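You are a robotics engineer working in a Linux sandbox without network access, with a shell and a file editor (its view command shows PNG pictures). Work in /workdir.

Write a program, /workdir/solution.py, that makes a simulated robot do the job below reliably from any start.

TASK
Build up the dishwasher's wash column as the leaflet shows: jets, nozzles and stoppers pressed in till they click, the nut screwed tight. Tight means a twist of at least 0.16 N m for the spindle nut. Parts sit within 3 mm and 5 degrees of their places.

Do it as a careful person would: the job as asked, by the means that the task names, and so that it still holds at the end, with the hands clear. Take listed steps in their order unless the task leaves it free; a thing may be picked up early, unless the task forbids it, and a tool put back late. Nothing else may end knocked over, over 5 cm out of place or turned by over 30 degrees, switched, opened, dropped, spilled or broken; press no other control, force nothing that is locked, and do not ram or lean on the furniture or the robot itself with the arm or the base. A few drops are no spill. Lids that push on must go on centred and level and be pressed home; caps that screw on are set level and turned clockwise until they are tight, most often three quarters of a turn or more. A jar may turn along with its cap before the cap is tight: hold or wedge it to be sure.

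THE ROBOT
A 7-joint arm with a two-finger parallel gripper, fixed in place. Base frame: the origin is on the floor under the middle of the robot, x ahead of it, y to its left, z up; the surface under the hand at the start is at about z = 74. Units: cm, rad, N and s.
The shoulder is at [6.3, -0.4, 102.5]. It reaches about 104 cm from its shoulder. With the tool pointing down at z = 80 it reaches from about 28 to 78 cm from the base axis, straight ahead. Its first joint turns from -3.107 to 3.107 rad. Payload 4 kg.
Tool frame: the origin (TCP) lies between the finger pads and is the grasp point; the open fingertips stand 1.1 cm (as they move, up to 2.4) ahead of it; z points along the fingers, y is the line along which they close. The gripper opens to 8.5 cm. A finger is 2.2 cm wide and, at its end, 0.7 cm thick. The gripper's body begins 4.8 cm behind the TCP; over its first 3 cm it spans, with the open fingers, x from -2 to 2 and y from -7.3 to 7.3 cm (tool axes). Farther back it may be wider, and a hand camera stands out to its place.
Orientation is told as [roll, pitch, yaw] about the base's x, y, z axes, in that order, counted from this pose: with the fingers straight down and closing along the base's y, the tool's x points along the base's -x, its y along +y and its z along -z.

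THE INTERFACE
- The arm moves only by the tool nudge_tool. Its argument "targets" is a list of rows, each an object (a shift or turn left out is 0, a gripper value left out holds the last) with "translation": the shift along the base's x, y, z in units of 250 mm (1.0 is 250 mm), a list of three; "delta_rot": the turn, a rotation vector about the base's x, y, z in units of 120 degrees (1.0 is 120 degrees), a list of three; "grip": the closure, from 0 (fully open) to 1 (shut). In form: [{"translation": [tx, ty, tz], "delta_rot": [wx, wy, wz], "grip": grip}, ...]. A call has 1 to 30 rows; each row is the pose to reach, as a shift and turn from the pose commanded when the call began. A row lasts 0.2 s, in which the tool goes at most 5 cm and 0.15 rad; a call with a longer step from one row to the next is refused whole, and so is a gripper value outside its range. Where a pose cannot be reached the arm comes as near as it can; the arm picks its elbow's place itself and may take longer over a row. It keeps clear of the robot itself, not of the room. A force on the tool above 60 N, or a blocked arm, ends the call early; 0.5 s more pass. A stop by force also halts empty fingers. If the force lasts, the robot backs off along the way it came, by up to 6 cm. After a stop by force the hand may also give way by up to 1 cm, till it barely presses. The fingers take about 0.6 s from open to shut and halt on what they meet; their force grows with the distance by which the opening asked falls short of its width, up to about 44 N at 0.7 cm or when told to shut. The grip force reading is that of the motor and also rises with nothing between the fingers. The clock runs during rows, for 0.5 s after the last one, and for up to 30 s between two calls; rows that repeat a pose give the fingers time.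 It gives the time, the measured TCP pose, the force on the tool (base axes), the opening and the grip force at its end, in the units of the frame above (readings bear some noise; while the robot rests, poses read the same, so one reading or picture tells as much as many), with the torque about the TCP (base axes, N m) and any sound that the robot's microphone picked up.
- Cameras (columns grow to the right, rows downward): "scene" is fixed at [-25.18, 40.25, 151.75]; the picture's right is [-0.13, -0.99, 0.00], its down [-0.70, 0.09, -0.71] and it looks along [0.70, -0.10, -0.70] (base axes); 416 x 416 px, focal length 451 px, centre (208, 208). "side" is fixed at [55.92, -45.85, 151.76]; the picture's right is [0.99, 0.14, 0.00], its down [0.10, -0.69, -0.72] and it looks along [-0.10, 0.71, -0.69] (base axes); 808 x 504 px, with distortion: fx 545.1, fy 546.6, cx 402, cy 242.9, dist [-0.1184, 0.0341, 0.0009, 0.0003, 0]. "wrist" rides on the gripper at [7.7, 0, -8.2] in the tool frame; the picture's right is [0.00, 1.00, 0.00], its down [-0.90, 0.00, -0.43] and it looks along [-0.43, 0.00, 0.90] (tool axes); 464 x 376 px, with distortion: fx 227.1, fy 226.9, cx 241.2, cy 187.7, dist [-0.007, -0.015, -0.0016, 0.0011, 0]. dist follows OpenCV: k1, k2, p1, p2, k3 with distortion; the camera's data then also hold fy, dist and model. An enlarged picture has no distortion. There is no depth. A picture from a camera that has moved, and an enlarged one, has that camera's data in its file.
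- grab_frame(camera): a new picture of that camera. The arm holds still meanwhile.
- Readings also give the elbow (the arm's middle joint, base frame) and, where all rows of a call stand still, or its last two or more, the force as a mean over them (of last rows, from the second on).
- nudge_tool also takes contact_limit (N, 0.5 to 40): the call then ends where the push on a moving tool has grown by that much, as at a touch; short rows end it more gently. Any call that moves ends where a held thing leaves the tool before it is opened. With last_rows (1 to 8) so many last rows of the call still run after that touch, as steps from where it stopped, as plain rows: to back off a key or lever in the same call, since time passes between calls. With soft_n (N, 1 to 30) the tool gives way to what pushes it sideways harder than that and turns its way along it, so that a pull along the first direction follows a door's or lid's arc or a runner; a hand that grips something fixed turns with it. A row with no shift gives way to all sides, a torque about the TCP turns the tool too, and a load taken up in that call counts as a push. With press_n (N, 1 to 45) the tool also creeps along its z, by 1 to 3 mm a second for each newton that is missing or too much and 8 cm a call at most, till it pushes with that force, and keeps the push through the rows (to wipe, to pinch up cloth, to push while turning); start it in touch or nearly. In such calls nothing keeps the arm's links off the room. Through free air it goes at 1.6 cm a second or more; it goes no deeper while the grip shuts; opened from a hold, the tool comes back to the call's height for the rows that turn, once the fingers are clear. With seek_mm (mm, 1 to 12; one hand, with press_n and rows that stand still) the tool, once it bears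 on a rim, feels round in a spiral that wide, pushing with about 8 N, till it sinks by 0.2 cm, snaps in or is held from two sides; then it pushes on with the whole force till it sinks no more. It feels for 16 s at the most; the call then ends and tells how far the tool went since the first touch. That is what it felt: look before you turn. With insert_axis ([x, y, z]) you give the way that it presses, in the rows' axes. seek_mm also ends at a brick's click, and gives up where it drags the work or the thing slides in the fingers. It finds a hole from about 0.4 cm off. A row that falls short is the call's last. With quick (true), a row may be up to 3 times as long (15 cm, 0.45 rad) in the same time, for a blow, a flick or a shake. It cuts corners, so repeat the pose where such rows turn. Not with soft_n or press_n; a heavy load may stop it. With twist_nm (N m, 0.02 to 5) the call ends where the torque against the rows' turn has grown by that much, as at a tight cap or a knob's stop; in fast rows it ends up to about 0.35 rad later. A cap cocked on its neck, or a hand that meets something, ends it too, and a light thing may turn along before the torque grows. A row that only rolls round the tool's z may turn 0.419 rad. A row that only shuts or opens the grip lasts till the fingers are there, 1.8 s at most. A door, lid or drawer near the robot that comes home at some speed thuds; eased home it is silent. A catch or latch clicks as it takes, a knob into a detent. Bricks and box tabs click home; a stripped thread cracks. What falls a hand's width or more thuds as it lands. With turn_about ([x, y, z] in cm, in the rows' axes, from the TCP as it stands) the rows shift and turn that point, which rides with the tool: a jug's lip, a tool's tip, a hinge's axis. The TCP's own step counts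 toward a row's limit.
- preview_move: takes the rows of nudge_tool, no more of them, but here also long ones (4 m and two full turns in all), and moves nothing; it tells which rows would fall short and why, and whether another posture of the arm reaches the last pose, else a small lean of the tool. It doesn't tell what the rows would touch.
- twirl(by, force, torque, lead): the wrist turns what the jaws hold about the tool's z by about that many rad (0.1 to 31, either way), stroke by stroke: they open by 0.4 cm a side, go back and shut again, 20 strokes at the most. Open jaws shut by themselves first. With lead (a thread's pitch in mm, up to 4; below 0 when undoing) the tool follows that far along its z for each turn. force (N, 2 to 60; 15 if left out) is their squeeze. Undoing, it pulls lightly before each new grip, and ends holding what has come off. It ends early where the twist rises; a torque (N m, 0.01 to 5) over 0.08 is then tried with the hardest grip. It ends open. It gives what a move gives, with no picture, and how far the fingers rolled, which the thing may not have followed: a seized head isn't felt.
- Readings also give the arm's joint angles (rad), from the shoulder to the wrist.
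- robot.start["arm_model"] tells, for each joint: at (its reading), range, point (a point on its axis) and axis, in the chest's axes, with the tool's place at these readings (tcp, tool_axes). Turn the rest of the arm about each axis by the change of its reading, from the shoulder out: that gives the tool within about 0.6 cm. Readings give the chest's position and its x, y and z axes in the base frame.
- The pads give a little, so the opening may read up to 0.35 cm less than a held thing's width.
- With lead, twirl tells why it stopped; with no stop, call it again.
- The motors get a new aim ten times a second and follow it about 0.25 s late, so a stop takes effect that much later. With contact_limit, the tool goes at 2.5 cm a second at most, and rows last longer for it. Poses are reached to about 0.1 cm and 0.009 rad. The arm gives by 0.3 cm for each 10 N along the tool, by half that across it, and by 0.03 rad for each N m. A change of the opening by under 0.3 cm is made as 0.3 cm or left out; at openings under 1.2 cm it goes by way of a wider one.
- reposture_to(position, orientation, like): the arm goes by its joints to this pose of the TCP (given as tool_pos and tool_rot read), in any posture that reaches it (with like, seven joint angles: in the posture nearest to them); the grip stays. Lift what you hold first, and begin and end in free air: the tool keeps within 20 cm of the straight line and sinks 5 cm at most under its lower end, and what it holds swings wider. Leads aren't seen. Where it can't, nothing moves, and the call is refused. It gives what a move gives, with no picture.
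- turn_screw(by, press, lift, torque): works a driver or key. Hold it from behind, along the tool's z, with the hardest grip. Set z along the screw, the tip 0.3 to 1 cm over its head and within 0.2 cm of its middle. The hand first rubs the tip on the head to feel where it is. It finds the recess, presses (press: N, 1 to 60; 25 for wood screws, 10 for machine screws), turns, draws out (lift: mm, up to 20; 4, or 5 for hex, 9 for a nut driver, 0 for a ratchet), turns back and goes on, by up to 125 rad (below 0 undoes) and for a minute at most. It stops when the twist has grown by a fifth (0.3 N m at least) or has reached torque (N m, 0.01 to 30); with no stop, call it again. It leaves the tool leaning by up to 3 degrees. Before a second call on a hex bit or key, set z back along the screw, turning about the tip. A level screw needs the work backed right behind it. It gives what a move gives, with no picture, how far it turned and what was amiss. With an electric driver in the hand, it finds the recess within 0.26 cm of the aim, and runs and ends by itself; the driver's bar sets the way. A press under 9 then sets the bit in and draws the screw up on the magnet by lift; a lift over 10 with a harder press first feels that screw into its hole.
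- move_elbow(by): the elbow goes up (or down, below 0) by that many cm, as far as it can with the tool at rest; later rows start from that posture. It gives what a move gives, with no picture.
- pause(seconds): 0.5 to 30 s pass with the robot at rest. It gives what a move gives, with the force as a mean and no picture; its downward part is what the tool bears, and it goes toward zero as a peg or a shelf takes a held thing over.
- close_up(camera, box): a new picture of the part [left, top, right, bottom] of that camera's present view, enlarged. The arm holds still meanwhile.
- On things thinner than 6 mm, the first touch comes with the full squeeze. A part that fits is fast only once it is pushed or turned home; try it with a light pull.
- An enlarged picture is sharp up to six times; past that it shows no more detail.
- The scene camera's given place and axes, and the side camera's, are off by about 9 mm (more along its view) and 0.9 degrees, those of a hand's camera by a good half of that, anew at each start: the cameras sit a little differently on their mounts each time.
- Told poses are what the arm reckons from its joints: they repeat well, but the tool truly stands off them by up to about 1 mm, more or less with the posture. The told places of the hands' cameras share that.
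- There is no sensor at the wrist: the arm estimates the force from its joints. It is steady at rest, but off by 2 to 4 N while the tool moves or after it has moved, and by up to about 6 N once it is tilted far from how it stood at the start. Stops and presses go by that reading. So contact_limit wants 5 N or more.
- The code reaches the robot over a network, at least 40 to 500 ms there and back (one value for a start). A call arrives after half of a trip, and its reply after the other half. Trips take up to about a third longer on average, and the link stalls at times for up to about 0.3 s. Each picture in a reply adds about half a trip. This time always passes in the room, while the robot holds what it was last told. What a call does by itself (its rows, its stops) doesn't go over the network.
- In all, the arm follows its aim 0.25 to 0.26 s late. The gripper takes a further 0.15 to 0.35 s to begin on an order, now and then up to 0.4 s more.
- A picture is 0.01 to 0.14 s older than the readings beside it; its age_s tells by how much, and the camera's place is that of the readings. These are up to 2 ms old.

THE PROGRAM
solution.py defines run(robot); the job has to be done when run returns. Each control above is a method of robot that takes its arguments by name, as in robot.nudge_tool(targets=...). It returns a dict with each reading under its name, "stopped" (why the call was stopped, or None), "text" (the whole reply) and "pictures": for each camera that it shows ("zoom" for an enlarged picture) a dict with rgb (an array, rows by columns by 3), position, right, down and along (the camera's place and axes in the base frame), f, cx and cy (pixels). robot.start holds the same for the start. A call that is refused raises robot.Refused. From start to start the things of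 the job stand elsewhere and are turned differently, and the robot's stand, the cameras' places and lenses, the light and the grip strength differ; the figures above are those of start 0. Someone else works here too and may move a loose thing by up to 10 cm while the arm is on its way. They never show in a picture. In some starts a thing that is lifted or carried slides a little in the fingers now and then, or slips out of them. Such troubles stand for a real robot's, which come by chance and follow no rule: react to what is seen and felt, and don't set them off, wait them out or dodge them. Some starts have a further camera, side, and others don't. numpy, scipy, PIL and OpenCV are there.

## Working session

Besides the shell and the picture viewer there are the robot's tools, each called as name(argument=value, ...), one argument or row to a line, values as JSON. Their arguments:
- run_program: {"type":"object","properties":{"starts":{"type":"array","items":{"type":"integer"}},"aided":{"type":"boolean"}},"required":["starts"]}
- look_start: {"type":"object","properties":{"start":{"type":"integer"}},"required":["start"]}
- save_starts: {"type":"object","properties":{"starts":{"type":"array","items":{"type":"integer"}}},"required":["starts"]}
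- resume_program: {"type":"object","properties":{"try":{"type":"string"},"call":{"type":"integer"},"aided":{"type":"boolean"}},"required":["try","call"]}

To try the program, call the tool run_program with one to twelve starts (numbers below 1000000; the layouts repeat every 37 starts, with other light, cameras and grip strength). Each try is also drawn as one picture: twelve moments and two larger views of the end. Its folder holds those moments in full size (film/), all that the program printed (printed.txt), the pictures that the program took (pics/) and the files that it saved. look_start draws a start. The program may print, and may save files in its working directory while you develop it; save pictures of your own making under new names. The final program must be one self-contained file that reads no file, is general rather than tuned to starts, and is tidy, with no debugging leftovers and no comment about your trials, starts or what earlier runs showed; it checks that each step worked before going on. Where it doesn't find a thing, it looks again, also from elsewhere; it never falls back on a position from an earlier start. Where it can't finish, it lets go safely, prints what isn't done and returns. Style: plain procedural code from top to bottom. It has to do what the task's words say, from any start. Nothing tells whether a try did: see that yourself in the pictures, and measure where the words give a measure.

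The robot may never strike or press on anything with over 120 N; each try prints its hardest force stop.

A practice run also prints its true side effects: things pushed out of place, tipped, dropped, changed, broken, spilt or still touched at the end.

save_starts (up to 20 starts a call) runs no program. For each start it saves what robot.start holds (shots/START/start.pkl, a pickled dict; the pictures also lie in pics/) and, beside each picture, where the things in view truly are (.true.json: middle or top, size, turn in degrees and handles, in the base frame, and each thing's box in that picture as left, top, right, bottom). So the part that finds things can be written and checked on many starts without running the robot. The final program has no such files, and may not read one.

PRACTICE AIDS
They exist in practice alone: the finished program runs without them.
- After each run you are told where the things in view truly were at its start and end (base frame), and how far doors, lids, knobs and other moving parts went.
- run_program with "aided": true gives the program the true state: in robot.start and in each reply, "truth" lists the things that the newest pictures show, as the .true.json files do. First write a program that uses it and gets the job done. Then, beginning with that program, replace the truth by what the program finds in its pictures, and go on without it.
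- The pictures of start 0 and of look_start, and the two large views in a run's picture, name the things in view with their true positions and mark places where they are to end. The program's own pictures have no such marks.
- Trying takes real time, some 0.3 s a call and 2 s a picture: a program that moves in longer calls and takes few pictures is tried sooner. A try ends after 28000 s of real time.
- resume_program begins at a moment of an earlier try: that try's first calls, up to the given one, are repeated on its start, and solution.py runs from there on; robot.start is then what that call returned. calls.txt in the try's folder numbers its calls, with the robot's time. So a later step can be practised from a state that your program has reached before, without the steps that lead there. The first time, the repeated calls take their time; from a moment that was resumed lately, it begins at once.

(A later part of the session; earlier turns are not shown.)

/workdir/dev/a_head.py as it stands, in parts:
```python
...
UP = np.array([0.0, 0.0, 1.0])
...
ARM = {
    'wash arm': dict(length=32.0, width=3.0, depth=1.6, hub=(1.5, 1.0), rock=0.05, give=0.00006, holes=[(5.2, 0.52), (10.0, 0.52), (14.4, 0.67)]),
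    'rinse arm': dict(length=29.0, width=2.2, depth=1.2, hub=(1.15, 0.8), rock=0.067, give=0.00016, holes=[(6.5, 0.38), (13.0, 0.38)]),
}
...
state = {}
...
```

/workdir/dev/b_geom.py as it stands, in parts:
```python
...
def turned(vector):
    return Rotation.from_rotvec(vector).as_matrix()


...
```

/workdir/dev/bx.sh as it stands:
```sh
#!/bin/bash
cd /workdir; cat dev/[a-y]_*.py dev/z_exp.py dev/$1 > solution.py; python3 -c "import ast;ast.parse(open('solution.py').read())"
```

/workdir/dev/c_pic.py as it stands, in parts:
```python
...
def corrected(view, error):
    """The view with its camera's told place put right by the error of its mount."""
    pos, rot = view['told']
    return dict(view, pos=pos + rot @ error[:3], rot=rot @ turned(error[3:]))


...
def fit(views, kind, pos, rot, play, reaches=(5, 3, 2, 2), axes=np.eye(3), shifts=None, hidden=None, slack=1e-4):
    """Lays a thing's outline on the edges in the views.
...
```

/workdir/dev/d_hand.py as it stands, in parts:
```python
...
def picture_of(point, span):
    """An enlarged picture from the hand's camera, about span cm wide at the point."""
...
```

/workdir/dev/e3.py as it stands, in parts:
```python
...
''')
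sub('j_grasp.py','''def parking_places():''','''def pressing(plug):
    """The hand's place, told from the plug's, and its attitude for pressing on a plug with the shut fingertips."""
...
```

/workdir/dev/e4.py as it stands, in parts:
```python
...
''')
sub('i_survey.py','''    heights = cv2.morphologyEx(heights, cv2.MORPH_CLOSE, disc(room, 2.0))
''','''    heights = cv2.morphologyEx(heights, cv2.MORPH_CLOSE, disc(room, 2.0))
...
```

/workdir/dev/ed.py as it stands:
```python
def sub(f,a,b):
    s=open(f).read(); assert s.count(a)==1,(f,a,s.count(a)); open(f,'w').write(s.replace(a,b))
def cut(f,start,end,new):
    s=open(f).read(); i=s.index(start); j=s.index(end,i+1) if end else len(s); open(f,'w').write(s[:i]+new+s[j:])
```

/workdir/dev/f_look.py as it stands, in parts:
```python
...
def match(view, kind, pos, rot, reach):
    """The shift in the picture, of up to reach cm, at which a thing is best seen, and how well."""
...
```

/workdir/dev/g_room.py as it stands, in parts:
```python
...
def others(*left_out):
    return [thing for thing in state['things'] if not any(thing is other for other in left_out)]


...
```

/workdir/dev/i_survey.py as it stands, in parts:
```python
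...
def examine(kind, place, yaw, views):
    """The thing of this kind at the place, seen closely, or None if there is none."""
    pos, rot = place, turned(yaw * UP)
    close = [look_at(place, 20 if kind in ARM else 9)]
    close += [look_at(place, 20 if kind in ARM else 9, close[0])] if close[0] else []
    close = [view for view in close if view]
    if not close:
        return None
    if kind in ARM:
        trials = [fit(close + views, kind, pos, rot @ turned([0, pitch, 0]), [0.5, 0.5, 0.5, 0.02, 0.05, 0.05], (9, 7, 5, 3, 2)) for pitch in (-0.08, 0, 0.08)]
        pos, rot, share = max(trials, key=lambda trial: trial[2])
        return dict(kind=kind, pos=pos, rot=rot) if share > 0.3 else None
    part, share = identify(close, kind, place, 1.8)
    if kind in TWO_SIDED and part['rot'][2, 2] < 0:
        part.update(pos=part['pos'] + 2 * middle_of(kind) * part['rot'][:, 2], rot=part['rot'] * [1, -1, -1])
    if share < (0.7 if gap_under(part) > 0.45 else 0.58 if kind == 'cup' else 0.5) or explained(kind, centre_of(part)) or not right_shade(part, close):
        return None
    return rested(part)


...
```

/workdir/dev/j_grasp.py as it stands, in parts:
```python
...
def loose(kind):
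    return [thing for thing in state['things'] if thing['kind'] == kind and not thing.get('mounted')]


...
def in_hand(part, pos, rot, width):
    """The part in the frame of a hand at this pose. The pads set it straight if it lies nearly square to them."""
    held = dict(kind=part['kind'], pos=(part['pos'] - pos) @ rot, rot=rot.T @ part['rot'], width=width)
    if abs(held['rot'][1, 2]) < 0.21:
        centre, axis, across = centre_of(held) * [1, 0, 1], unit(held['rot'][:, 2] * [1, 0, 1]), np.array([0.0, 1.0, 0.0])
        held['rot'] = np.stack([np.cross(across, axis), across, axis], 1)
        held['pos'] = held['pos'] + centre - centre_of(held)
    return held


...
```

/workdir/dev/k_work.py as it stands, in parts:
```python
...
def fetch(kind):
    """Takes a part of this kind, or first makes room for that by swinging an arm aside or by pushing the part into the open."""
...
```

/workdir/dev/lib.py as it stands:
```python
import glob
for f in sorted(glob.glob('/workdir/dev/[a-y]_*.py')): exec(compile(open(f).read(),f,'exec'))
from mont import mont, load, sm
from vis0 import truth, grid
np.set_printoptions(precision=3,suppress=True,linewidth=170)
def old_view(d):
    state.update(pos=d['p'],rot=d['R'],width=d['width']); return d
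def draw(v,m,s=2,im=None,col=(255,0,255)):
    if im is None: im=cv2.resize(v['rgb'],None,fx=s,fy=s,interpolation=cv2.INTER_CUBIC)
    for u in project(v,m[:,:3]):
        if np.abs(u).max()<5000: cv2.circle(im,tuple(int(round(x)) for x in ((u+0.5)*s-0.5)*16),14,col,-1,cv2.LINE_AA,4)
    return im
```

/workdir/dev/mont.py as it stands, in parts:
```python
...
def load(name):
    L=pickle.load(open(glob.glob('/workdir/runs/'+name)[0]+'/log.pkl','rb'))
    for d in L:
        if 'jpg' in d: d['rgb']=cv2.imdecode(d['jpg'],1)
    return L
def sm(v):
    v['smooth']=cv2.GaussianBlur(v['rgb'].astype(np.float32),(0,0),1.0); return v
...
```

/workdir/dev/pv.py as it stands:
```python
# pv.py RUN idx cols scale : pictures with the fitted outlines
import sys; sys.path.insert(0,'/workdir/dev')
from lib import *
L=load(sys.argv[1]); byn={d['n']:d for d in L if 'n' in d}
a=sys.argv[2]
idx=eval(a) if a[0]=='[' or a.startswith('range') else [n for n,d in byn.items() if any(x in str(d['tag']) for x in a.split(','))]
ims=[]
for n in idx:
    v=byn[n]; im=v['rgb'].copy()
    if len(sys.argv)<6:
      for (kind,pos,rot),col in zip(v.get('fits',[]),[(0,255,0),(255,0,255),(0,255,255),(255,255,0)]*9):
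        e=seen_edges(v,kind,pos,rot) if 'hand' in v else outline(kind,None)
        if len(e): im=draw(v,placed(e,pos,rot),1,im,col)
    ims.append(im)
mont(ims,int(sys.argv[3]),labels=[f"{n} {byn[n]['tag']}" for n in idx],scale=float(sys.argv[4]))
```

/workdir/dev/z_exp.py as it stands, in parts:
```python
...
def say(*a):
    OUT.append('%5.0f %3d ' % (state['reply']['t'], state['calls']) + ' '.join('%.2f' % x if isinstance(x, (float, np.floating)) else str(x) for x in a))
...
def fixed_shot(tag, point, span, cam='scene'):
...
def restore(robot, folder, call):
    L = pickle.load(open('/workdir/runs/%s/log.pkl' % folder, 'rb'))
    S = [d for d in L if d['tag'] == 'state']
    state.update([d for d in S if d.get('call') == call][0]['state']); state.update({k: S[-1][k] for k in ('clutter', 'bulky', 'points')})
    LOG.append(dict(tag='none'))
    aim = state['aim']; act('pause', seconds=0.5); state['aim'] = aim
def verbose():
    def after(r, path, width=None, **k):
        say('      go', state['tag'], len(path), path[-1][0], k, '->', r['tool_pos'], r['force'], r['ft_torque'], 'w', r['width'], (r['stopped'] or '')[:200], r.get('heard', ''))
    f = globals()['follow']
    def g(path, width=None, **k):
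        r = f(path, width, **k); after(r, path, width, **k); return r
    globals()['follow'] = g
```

```bash
cd /workdir/dev; python3 - <<'E'
from ed import sub, cut
sub('i_survey.py', """        trials = [fit(close + views, kind, pos, rot @ turned([0, pitch, 0]), [0.5, 0.5, 0.5, 0.02, 0.05, 0.05], (9, 7, 5, 3, 2)) for pitch in (-0.08, 0, 0.08)]
        pos, rot, share = max(trials, key=lambda trial: trial[2])
        return dict(kind=kind, pos=pos, rot=rot) if share > 0.3 else None
""", """        trials = [fit(close + views, kind, pos + sink * UP, rot @ turned([roll, pitch, 0]), [0.5, 0.5, 0.5, 0.02 + abs(roll) / 4, 0.05, 0.05], (9, 7, 5, 3, 2), rot)
                  for roll, pitch in ((0, -0.08), (0, 0), (0, 0.08), (-0.3, 0), (0.3, 0), (-0.6, 0), (0.6, 0)) for sink in (0, -0.5)]
        pos, rot, share = max(trials, key=lambda trial: trial[2] - 0.15 * abs(trial[1][2, 1]))
        return dict(kind=kind, pos=pos, rot=rot) if share > 0.55 else None
""")
sub('j_grasp.py', "    if abs(held['rot'][1, 2]) < 0.21:", "    if abs(held['rot'][1, 2]) < (0.65 if part['kind'] in ARM else 0.21):")
E
cat > p19.py <<'E'
def experiment(robot):
    restore(state['robot'], '046_start35', 571)
    state['things'] = others(loose('rinse arm')[0])
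    arm = examine('rinse arm', np.array([79.6, 4.9, 76.2]), np.radians(46), [])
    say(arm)
    state['things'].append(arm)
    verbose()
    fetch('rinse arm')
    fixed_shot('x', state['pos'], 40)
    picture_of(state['pos'] + state['rot'] @ [0, 0, 2], 14)
E
./bx.sh p19.py
```

```text
(no output)
```

resume_program(
  try="046_start35",
  call=571,
)

```text
start 35: the program ran to its end; ended at 839 s after 22 calls; force stops 0; side effects: rinse arm is still touched; rinse arm does not stay where it was left; picture: runs/049_start35/film.png
truly, at the start (base frame, cm): wash column middle [53.9, 26.8, 81.1], turned -38.0 degrees; filter cup middle [45.5, 45.6, 76.1], turned 11.0 degrees; filter cup middle [75.0, 23.3, 76.1], turned -45.0 degrees; drain bung middle [75.9, 9.3, 76.2], turned 79.0 degrees; slip ring middle [32.5, 34.6, 74.8], turned 167.0 degrees; slip ring middle [58.7, 7.1, 74.8], turned -45.0 degrees; spacer bush middle [43.8, 36.1, 74.8], turned 129.0 degrees; wash arm middle [31.5, 51.3, 76.5], turned 45.0 degrees; rinse arm middle [79.7, 4.8, 75.9], turned -135.0 degrees; wash jet middle [22.8, 33.3, 74.8], turned -125.0 degrees; wash jet middle [29.4, 43.4, 75.2], turned -20.0 degrees; wash jet middle [37.4, 53.8, 75.2], turned 103.0 degrees; wash jet middle [30.3, 64.2, 74.8], turned -71.0 degrees; arm stopper middle [25.2, 58.2, 75.0], turned -29.0 degrees; arm stopper middle [43.1, 56.8, 75.4], turned -161.0 degrees; rinse nozzle middle [71.9, 4.7, 75.1], turned -152.0 degrees
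truly, at the end (base frame, cm): wash column middle [53.9, 26.8, 81.1], turned -38.0 degrees; filter cup middle [59.5, 24.0, 76.5], turned 12.0 degrees; filter cup middle [49.8, 31.7, 76.5], turned -80.0 degrees; drain bung middle [51.0, 23.1, 76.6], turned -152.0 degrees; slip ring middle [32.5, 34.6, 74.8], turned 167.0 degrees; slip ring middle [54.0, 26.9, 79.4], turned -23.0 degrees; spacer bush middle [53.9, 26.8, 83.2], turned 29.0 degrees; wash arm middle [54.0, 26.9, 81.1], turned 24.0 degrees; rinse arm middle [79.8, 4.8, 78.9], turned -135.0 degrees; wash jet middle [44.8, 22.9, 81.7], turned -10.0 degrees; wash jet middle [58.7, 29.0, 81.7], turned -85.0 degrees; wash jet middle [63.1, 30.9, 81.7], turned 132.0 degrees; wash jet middle [49.2, 24.8, 81.7], turned -92.0 degrees; arm stopper middle [40.7, 21.1, 81.7], turned 89.0 degrees; arm stopper middle [67.3, 32.7, 81.7], turned 147.0 degrees; rinse nozzle middle [71.9, 4.7, 75.1], turned -152.0 degrees
```

```bash
cd /workdir/dev; cut -c1-220 ../runs/049_start35/out.txt; python3 pv.py 049_start35 "range(1,7)" 3 1.2
```

```text
  820 577 {'kind': 'rinse arm', 'pos': array([79.56,  4.92, 75.55]), 'rot': array([[ 0.7 , -0.71,  0.  ],
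       [ 0.71,  0.7 , -0.03],
       [ 0.02,  0.02,  1.  ]])}
  820 577   > search
  820 577   plan rinse arm seat [79.56  4.92 75.55] tilt 2 lean 20 19 head 38 w 2.30 3.10 cost 3.01 0.04 short 0 
  825 578       go take 12 [84.39  9.86 81.17] {} -> [84.39, 9.92, 81.23] [0.0, 0.8, -0.3] [-0.1, -0.09, -0.12] w 3.07  
  827 580     fit refit_loose rinse arm share 0.49 d [0.35 0.23 0.08] turn [ 0. -0.  1.] #3
  828 581       go take 1 [84.66 10.1  80.67] {} -> [84.73, 10.12, 80.6] [-0.1, 0.1, 1.0] [-0.11, -0.08, -0.22] w 3.07  
  829 582       go take 3 [84.65 10.1  80.71] {} -> [84.74, 10.1, 80.75] [0.0, 0.2, 0.4] [-0.09, -0.09, -0.24] w 3.07  
  831 583       go take 3 [84.63 10.11 80.67] {} -> [84.72, 10.08, 80.65] [-0.2, -0.2, 0.7] [-0.02, -0.1, -0.2] w 3.07  
  832 584       go touch_down 6 [84.66 10.1  77.98] {'contact_limit': 8} -> [84.74, 10.11, 77.94] [-0.7, 0.5, 0.8] [-0.04, -0.07, -0.05] w 3.07  
  835 585       go touch_down 10 [84.66 10.1  77.23] {'contact_limit': 5} -> [84.73, 10.08, 77.24] [-0.5, 1.1, 1.6] [-0.15, -0.05, -0.19] w 3.07  
  835 585    rise 0.00
  836 586       go take 1 [84.66 10.1  77.67] {} -> [84.71, 10.09, 77.7] [-0.1, 0.9, 0.6] [-0.21, 0.02, -0.28] w 3.07  
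  837 587       go take 1 [84.66 10.1  77.67] {} -> [84.7, 10.08, 77.66] [0.0, 0.8, 0.7] [-0.22, 0.03, -0.23] w 2.43  
  837 588     held d [ 0.22  0.   -0.16] y 0.03 -0 [0.63, 0.57] #4
  838 589       go take 3 [84.66 10.1  80.67] {} -> [84.75, 10.09, 80.7] [-1.5, 1.1, -1.5] [-0.05, -0.34, -0.31] w 2.43  
  838 589    taken w 2.43 held [-7.22  0.   -0.38] lean 19 [0.64, 0.63, 0.57] #4
  838 592 DONE
```

View /workdir/m.png

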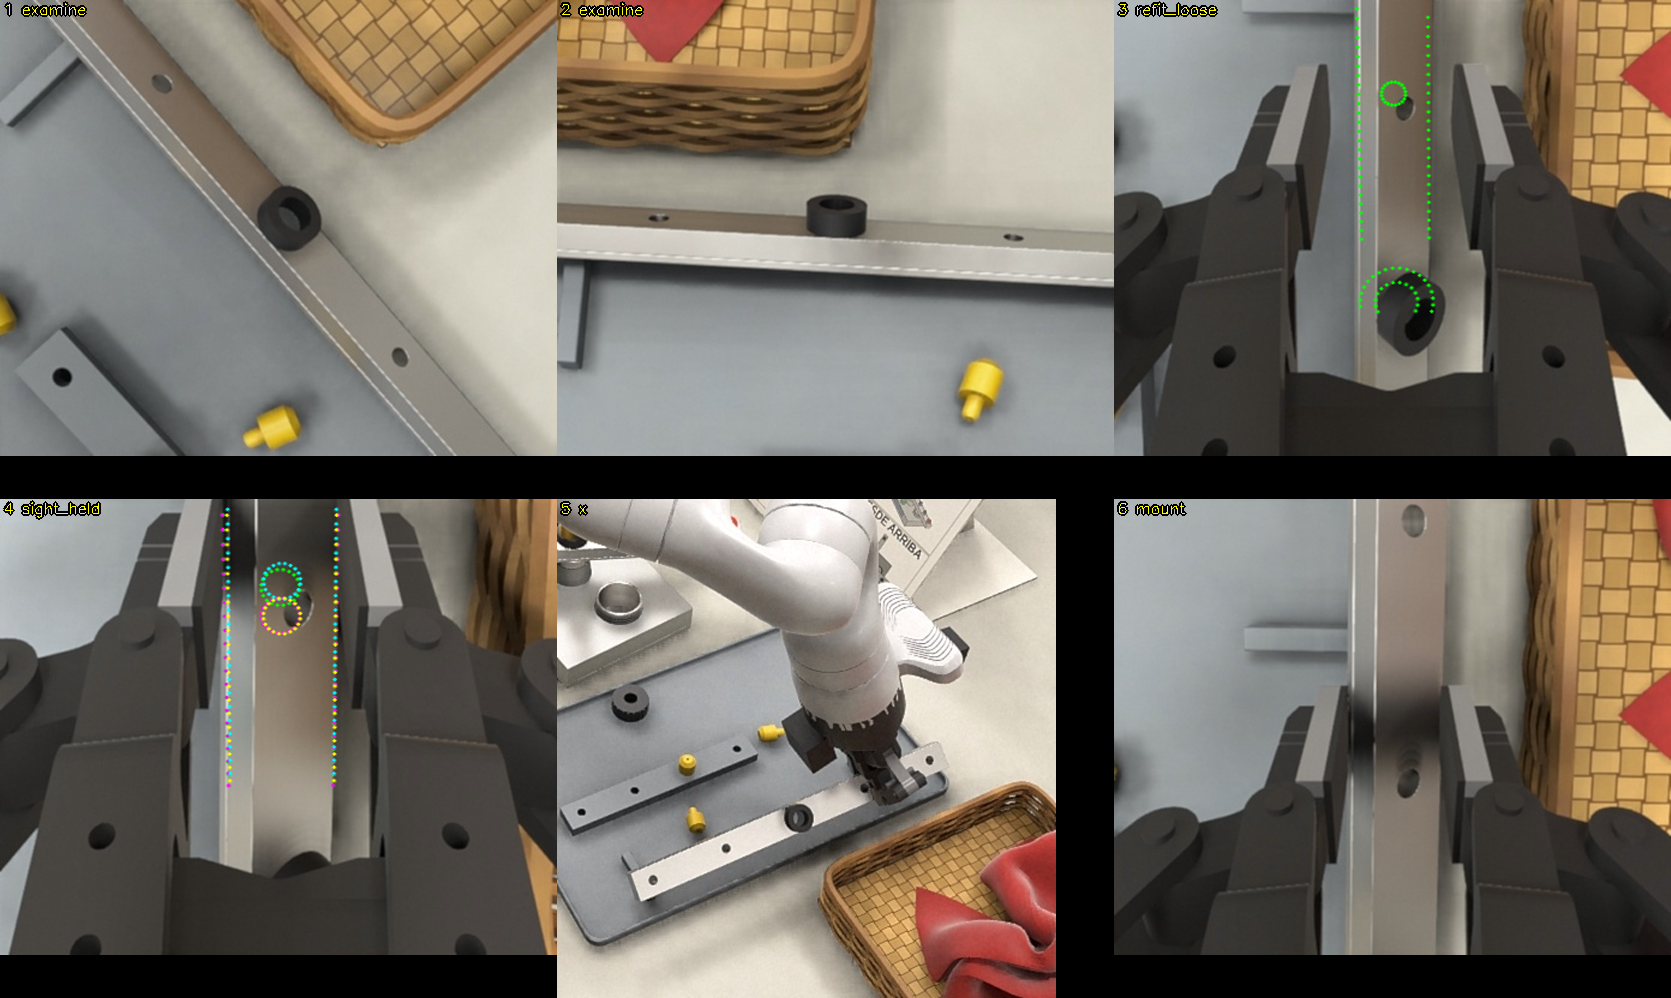

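```bash
cd /workdir/dev; cat > t83.py <<'E'
from lib import *
import time
L=load('046_start35'); S=[d for d in L if d['tag']=='state']; state.update(S[0]['state'])
views=[corrected(sm(d),state['camera error']) for d in L if d['tag']=='survey'][:18]
close=[sm(d) for d in load('049_start35') if d['tag']=='examine']
kind='rinse arm'; place=np.array([79.6,4.9,76.2]); rot=turned(np.radians(46)*UP)
def trial(vs,roll,pitch):
    r=rot@turned([roll,pitch,0]); p=place+ARM[kind]['depth']/2*(r[:,2]-UP)
    shifts=[match(v,kind,p,r,1.0)[0] for v in vs]
    return fit(vs,kind,p,r,[0.5,0.5,0.5,0.02+abs(roll)/3,0.05,0.05],(9,7,5,3,2),rot,shifts)
for vs in (close,close+views):
  for roll in (0,-0.3,0.3,-0.6,0.6,-1,1,1.57):
    t=time.time(); p,r,s=trial(vs,roll,0); print(len(vs),roll,p,np.degrees(np.arcsin(r[2,1])).round(),round(s,2),'%.1f'%(time.time()-t))
E
python3 t83.py
```

```text
2 0 [79.628  4.9   75.45 ] 1.0 0.54 0.0
2 -0.3 [79.618  4.806 75.352] 1.0 0.5 0.0
2 0.3 [79.678  4.846 75.601] 13.0 0.47 0.0
2 -0.6 [79.894  4.795 74.697] -37.0 0.54 0.0
2 0.6 [79.841  4.708 76.084] 40.0 0.86 0.0
2 -1 [79.188  5.673 76.803] -70.0 0.6 0.0
2 1 [79.966  4.701 75.274] 58.0 0.58 0.0
2 1.57 [80.525  4.163 75.022] 88.0 0.66 0.0
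20 0 [79.583  4.943 75.544] 1.0 0.59 0.2
20 -0.3 [79.597  4.916 75.496] 1.0 0.56 0.2
20 0.3 [79.682  4.937 75.427] 2.0 0.55 0.2
20 -0.6 [79.903  4.908 74.802] -33.0 0.53 0.2
20 0.6 [79.801  4.693 76.101] 41.0 0.8 0.2
20 -1 [78.955  5.49  76.861] -68.0 0.52 0.2
20 1 [80.03   4.539 75.057] 56.0 0.37 0.2
20 1.57 [80.542  4.109 74.575] 83.0 0.51 0.2
```

```bash
cd /workdir/dev; wc -l [a-y]_*.py; cat i_survey.py
```

```text
    70 a_head.py
    99 b_geom.py
   139 c_pic.py
   178 d_hand.py
    35 e_cal.py
    79 f_look.py
   166 g_room.py
    92 h_find.py
   225 i_survey.py
   289 j_grasp.py
   518 k_work.py
    81 m_run.py
  1971 total


# ---------------------------------------------------------------- surveying the table

def put_camera(eye, heading, lean):
    rot = attitude(heading, lean)
    travel(eye - rot @ CAMERA, rot, FULL_WIDTH)


def straighten_arm():
    """Takes the hand high over the table, and the arm into the posture with the elbow up."""
    move(np.r_[state['pos'][:2], max(state['pos'][2], state['table'] + 36)])
    angle = azimuth(state['pos'])
    pos, heading = polar(50, angle, state['table'] + 38), angle + np.sign(state['reply']['joint angles'][6]) * np.pi / 2
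    try:
        act('reposture_to', position=pos.tolist(), orientation=[0.0, 0.0, float(wrap(heading + np.pi))], like=posture(pos, attitude(heading)).tolist())
    except Setback:
        act('move_elbow', by=20)


def survey(middle, spread, radius=58.0):
    """Pictures of the table from an arc high over it."""
    angles, side = middle + np.linspace(spread, -spread, round(spread / 0.13) + 1), np.copysign(1, state['reply']['joint angles'][6])
    views = []
    for angle in angles if azimuth(state['pos']) > middle else angles[::-1]:
        put_camera(polar(radius, angle, state['table'] + 45), angle + side * np.pi / 2, 0.25)
        views += [picture_of(polar(reach, angle + side * 3.3 / reach, state['table']), 44) for reach in (42, 78)]
    return views


def stereo_views(angle):
    """Three pictures of the far side of the table, taken a little apart."""
    put_camera(polar(56, angle, state['table'] + 45), angle, 0.75)
    pos, rot = state['aim']
    views = []
    for offset in ([0, 0, 0], [0, 3.5, 0], [3.2, 0, 1.5]):
        expect(move(pos + rot @ offset))
        views.append(picture_of(state['pos'] + state['rot'] @ [-10, 0, 30], np.inf))
    return views


def feel_block(column):
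    """The height of the column's block, felt with the fingertips near one of its corners."""
    high, corner = state['aim'][0][2], column['pos'] + column['rot'] @ [7.5, -4.5, 0]
    heading = min(bearing(corner - column['pos']) + np.pi / 4 * np.array([1, 3, 5, 7]), key=lambda a: abs(wrap(a - azimuth(corner))))
    travel(np.r_[corner[:2], high], attitude(heading), 0)
    shift((corner[2] + tip_reach(0) + 3 - high) * UP)
    heights = [column['pos'][2] + 3]
    for _ in range(4):
        shift((column['pos'][2] - 3 + tip_reach(0) - state['pos'][2]) * UP, step=0.15, contact_limit=5)
        heights.append(state['pos'][2] - tip_reach(0))
        shift(0.6 * UP)
        if abs(heights[-1] - heights[-2]) < 0.06:
            break
    shift((high - state['pos'][2]) * UP)
    return heights[-1]


def calibrate(column, views):
    """Finds the error of the hand camera's mount and the column's exact pose. Returns whether that worked."""
    pad_views, column_views = [], [view for view in views if in_picture(view, project(view, column['pos']))]
    for turn in (-2.2, -0.75, 0.75, 2.2):
        put_camera(column['pos'] + 30 * UP + 4.7 * flat(azimuth(column['pos']) + turn), azimuth(column['pos']) + turn, 0.0)
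        column_views.append(picture_of(column['pos'], 30))
        if abs(turn) > 1:
            pad_views += [(picture_of(state['pos'] + state['rot'] @ [0.5, side * 4.55, 1.0], 6), side) for side in (-1, 1)]
    height = feel_block(column)
    found, share = solve_camera(pad_views, column_views, np.r_[column['pos'][:2], height], bearing(column['rot'][:, 0]))
    if share > 0.75:
        state['camera error'], state['table'] = found[:6], height - BLOCK[2]
        column.update(pos=np.r_[found[6:8], height], rot=turned(found[8] * UP))
    return share > 0.75


def map_clutter():
    """Notes the height of the large things on the table that are no part of the job."""
    room, table, points = state['room'], state['table'], state['points']
    state['clutter'] = np.full(room['size'], table, np.float32)
    known = value_at(room, room_map(state['things'], 1.2), points)
    state['points'] = points = points[(points[:, 2] > table + 1.8) & (known < np.maximum(points[:, 2] - 5, table + 0.1))]
    _, voxels, counts = np.unique(np.floor(points / 1.2), axis=0, return_inverse=True, return_counts=True)
    points = points[counts[voxels.ravel()] >= 8]
    x, y = np.clip(cells_of(room, points) + 0.5, 0, room['size'][0] - 1).astype(int).T
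    heights = state['clutter'].copy()
    np.maximum.at(heights, (y, x), np.where(points[:, 2] > table + 22, table + 34, points[:, 2] + 0.5))
    heights = cv2.morphologyEx(heights, cv2.MORPH_CLOSE, disc(room, 2.0))
    heights = np.minimum(heights, cv2.medianBlur(heights, 5) + 6)
    _, labels, sizes, _ = cv2.connectedComponentsWithStats(np.uint8(heights > table + 1))
    area = sizes[labels, cv2.CC_STAT_AREA] * room['cell'] ** 2
    state['clutter'] = np.where(area < 30, np.float32(table), heights)
    state['bulky'] = cv2.erode(np.uint8((area > 120) & (heights > table + 6.5)), disc(room, 0.8))


def find_tray(views, kind):
    """The tray of this kind, or None. The rests for its arm lie on the side away from the column."""
    centre, trials = state['column']['pos'], [(None, None, 0.0)]
    edges = np.vstack([outline(kind, None), rectangle(*TRAY_SIZE, 0)])
    for _, place, yaw in spot(views, window(centre, 64, 0.4), edges, state['table'] + 1.2, np.radians(np.arange(0, 360, 2)), 0.3, 8)[:4]:
        if not any(thing['kind'] in TRAY and apart(thing['pos'], place) < 20 for thing in state['things']):
            yaw += 0 if (place - centre) @ flat(yaw + np.pi / 2) * TRAY[kind]['rests'] > 0 else np.pi
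            trials.append(fit(views, kind, np.r_[place[:2], state['table'] + TRAY_FLOOR], turned(yaw * UP), [0.5, 0.5, 0.01, 1e-4, 1e-4, 0.03], (7, 5, 3, 2)))
    pos, rot, share = max(trials, key=lambda trial: trial[2])
    return dict(kind=kind, pos=pos, rot=rot) if share > 0.4 else None


def candidates(views, kind, fallen=False):
    """Places and yaws at which the survey's pictures may show a thing of this kind, best first."""
    table, centre = state['table'], state['column']['pos']
    if kind in ARM:
        edges = outline(kind, None)
        finds = spot(views, window(centre, 64, 0.3), edges[edges[:, 2] == 0], table + 1.0 + ARM[kind]['depth'], np.radians(np.arange(0, 180, 2)), 0.3, 3)
        return [(place, yaw) for _, place, yaw in finds]
    grid, radius, top = window(centre, 64, 0.2), max(r for r, _ in PROFILE[kind]), max(z for _, z in PROFILE[kind])
    if kind in COLOURED:
        level = table + (3.0 if kind == 'bung' and not fallen else 1.1)
        colour = fused(views, grid, level, lambda view: colour_mask(view['smooth'], kind))[..., 0]
        score = cv2.GaussianBlur(colour, (0, 0), 2) - 1.5 * cv2.blur(colour, (41, 41))
        return [(place, 0.0) for place, _ in peaks(score, grid, level, 0.12, 0.8)]
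    if fallen:
        finds = spot(views, grid, rectangle(top, 2 * radius, 0, 0.1), table + 0.3 + radius, np.radians(np.arange(0, 180, 10)))
        return [(place, yaw) for _, place, yaw in finds]
    finds = spot(views, grid, np.vstack([circle(0, 0, 0, r, int(40 * r)) for r, z in PROFILE[kind] if z == top]), table + 0.3 + top)
    return [(place - top / 2 * UP, 0.0) for _, place, _ in finds]


def explained(kind, place):
    """Whether a known thing stands at the place and could have been taken for one of this kind."""
    if value_at(state['room'], state['bulky'], place):
        return True
    for thing in state['things']:
        local = (place - thing['pos']) @ thing['rot']
        if thing['kind'] in (*TRAY, 'spindle'):
            alike = False
        elif thing['kind'] in ARM:
            alike = kind not in COLOURED and abs(local[0]) < 16 and abs(local[1]) < 1.3 and (kind not in ARM or not thing.get('mounted'))
        elif thing['kind'] == 'column':
            alike = kind not in COLOURED and local[2] < 0.3 and min(apart(local, well) for well in [(0, 0, 0), (*BUNG_WELL, 0), *[(*xy, 0) for xy in CUP_WELLS]]) < 1.5
        else:
            alike = (kind not in ARM and apart(place, centre_of(thing)) < 0.4 + max(r for r, _ in PROFILE[thing['kind']])
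                     and (kind not in COLOURED or kind == thing['kind'] or (kind, thing['kind']) == ('nozzle', 'bush')))
        if alike:
            return True
    return False


def look_at(point, span, across=None):
    """A close picture of a point, as nearly from above as the arm and the room allow, or well across the view given."""
    heights, sights = room_map(state['things'], 2.0), room_map(state['things'], 0.0)
    now, now_rot = state['aim']
    options = []
    for distance in (max(21, 1.5 * span), max(29, 1.5 * span + 8)):
        for heading in azimuth(point) + np.arange(-6, 7) * 0.4:
            for lean, slant in ((0, 0), (0, -0.55), (0.3, 0), (0.55, 0.05), (0.55, 0.55), (0.85, 0.35), (0.85, 0.85)):
                rot, sight = attitude(heading, lean), attitude(heading, slant)[:, 2]
                pos = point - distance * sight - rot @ CAMERA
                if strain(pos, rot) > 0.8 or headroom(state['room'], heights, np.vstack(underside(FULL_WIDTH, lean)) @ rot.T + pos) < 2:
                    continue
                angle = slant if across is None else np.arccos(np.clip(sight @ unit(point - across['pos']), -1, 1)) - 0.6
                hidden = headroom(state['room'], sights, point - np.outer(np.arange(4, distance, 0.4), sight)) < 0
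                turn = abs(wrap(heading - azimuth(pos)) - wrap(heading_of(now_rot) - azimuth(now))) + abs(lean - lean_of(now_rot))
                options.append((4 * abs(angle) + abs(slant) + 2 * hidden + strain(pos, rot) + 0.2 * turn + 0.05 * distance, pos, rot))
    if not options:
        return None
    travel(*min(options, key=lambda option: option[0])[1:], None if state['held'] else FULL_WIDTH)
    return picture_of(point, span)


def gap_under(part):
    """How far a part seems to float over the table, tray, column or arm under it."""
    grid = window(part['pos'], 5, 0.05)
    under = cv2.erode(tops_of(grid, [thing for thing in state['things'] if thing['kind'] not in PROFILE]), disc(grid, 0.25))
    gaps = [headroom(grid, under, placed(circle(0, 0, z, r), part['pos'], part['rot'])[:, :3]) for r, z in PROFILE[part['kind']] if r > 0]
    return min([gap for gap in gaps if gap > -0.35], default=np.inf)


def rested(part):
    """The part, set down on what lies under it. Pictures tell its height less well than that does."""
    gap = gap_under(part)
    return dict(part, pos=part['pos'] - (gap if gap < 0.45 else 0) * UP)


def right_shade(part, views):
    """Whether a part is as light, dark or brassy as it should be; that tells the rings, the bush and the nut apart."""
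    if part['kind'] not in TWO_SIDED:
        return True
    radius, height = np.max(PROFILE[part['kind']], 0)
    body = np.vstack([circle(0, 0, share * height, r) for r, share in ((0.85, 1), (radius - 0.15, 1), (radius - 0.1, 0.5), (radius - 0.1, 0.25))])
    colours = [sample(view['smooth'], project(view, placed(body, part['pos'], part['rot'])[None, :, :3]))[0] for view in views]
    light = [np.median(colour[:, 0]) / np.percentile(view['smooth'][..., 0], 60) for colour, view in zip(colours, views)]
    brass = max(np.mean(colour_mask(colour, 'bush') > 0.3) for colour in colours) > 0.12
    return {'bush': brass, 'ring': max(light) > 0.9 and not brass, 'nut': min(light) < 1.05 and not brass}[part['kind']]


def examine(kind, place, yaw, views):
    """The thing of this kind at the place, seen closely, or None if there is none."""
    pos, rot = place, turned(yaw * UP)
    close = [look_at(place, 20 if kind in ARM else 9)]
    close += [look_at(place, 20 if kind in ARM else 9, close[0])] if close[0] else []
    close = [view for view in close if view]
    if not close:
        return None
    if kind in ARM:
        trials = [fit(close + views, kind, pos + sink * UP, rot @ turned([roll, pitch, 0]), [0.5, 0.5, 0.5, 0.02 + abs(roll) / 4, 0.05, 0.05], (9, 7, 5, 3, 2), rot)
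                  for roll, pitch in ((0, -0.08), (0, 0), (0, 0.08), (-0.3, 0), (0.3, 0), (-0.6, 0), (0.6, 0)) for sink in (0, -0.5)]
        pos, rot, share = max(trials, key=lambda trial: trial[2] - 0.15 * abs(trial[1][2, 1]))
        return dict(kind=kind, pos=pos, rot=rot) if share > 0.55 else None
    part, share = identify(close, kind, place, 1.8)
    if kind in TWO_SIDED and part['rot'][2, 2] < 0:
        part.update(pos=part['pos'] + 2 * middle_of(kind) * part['rot'][:, 2], rot=part['rot'] * [1, -1, -1])
    if share < (0.7 if gap_under(part) > 0.45 else 0.58 if kind == 'cup' else 0.5) or explained(kind, centre_of(part)) or not right_shade(part, close):
        return None
    return rested(part)


def missing(kind):
    return COUNT[kind] - sum(thing['kind'] == kind for thing in state['things'])


def find_in(views, kind, fallen=False, tries=3):
    """Adds what is missing of a kind to the known things, as far as the survey's pictures lead to it."""
    for place, yaw in candidates(views, kind, fallen) if missing(kind) else []:
        if missing(kind) and tries and not explained(kind, place):
            thing = examine(kind, place, yaw, views)
            state['things'] += [thing] if thing else []
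            tries -= not thing
```

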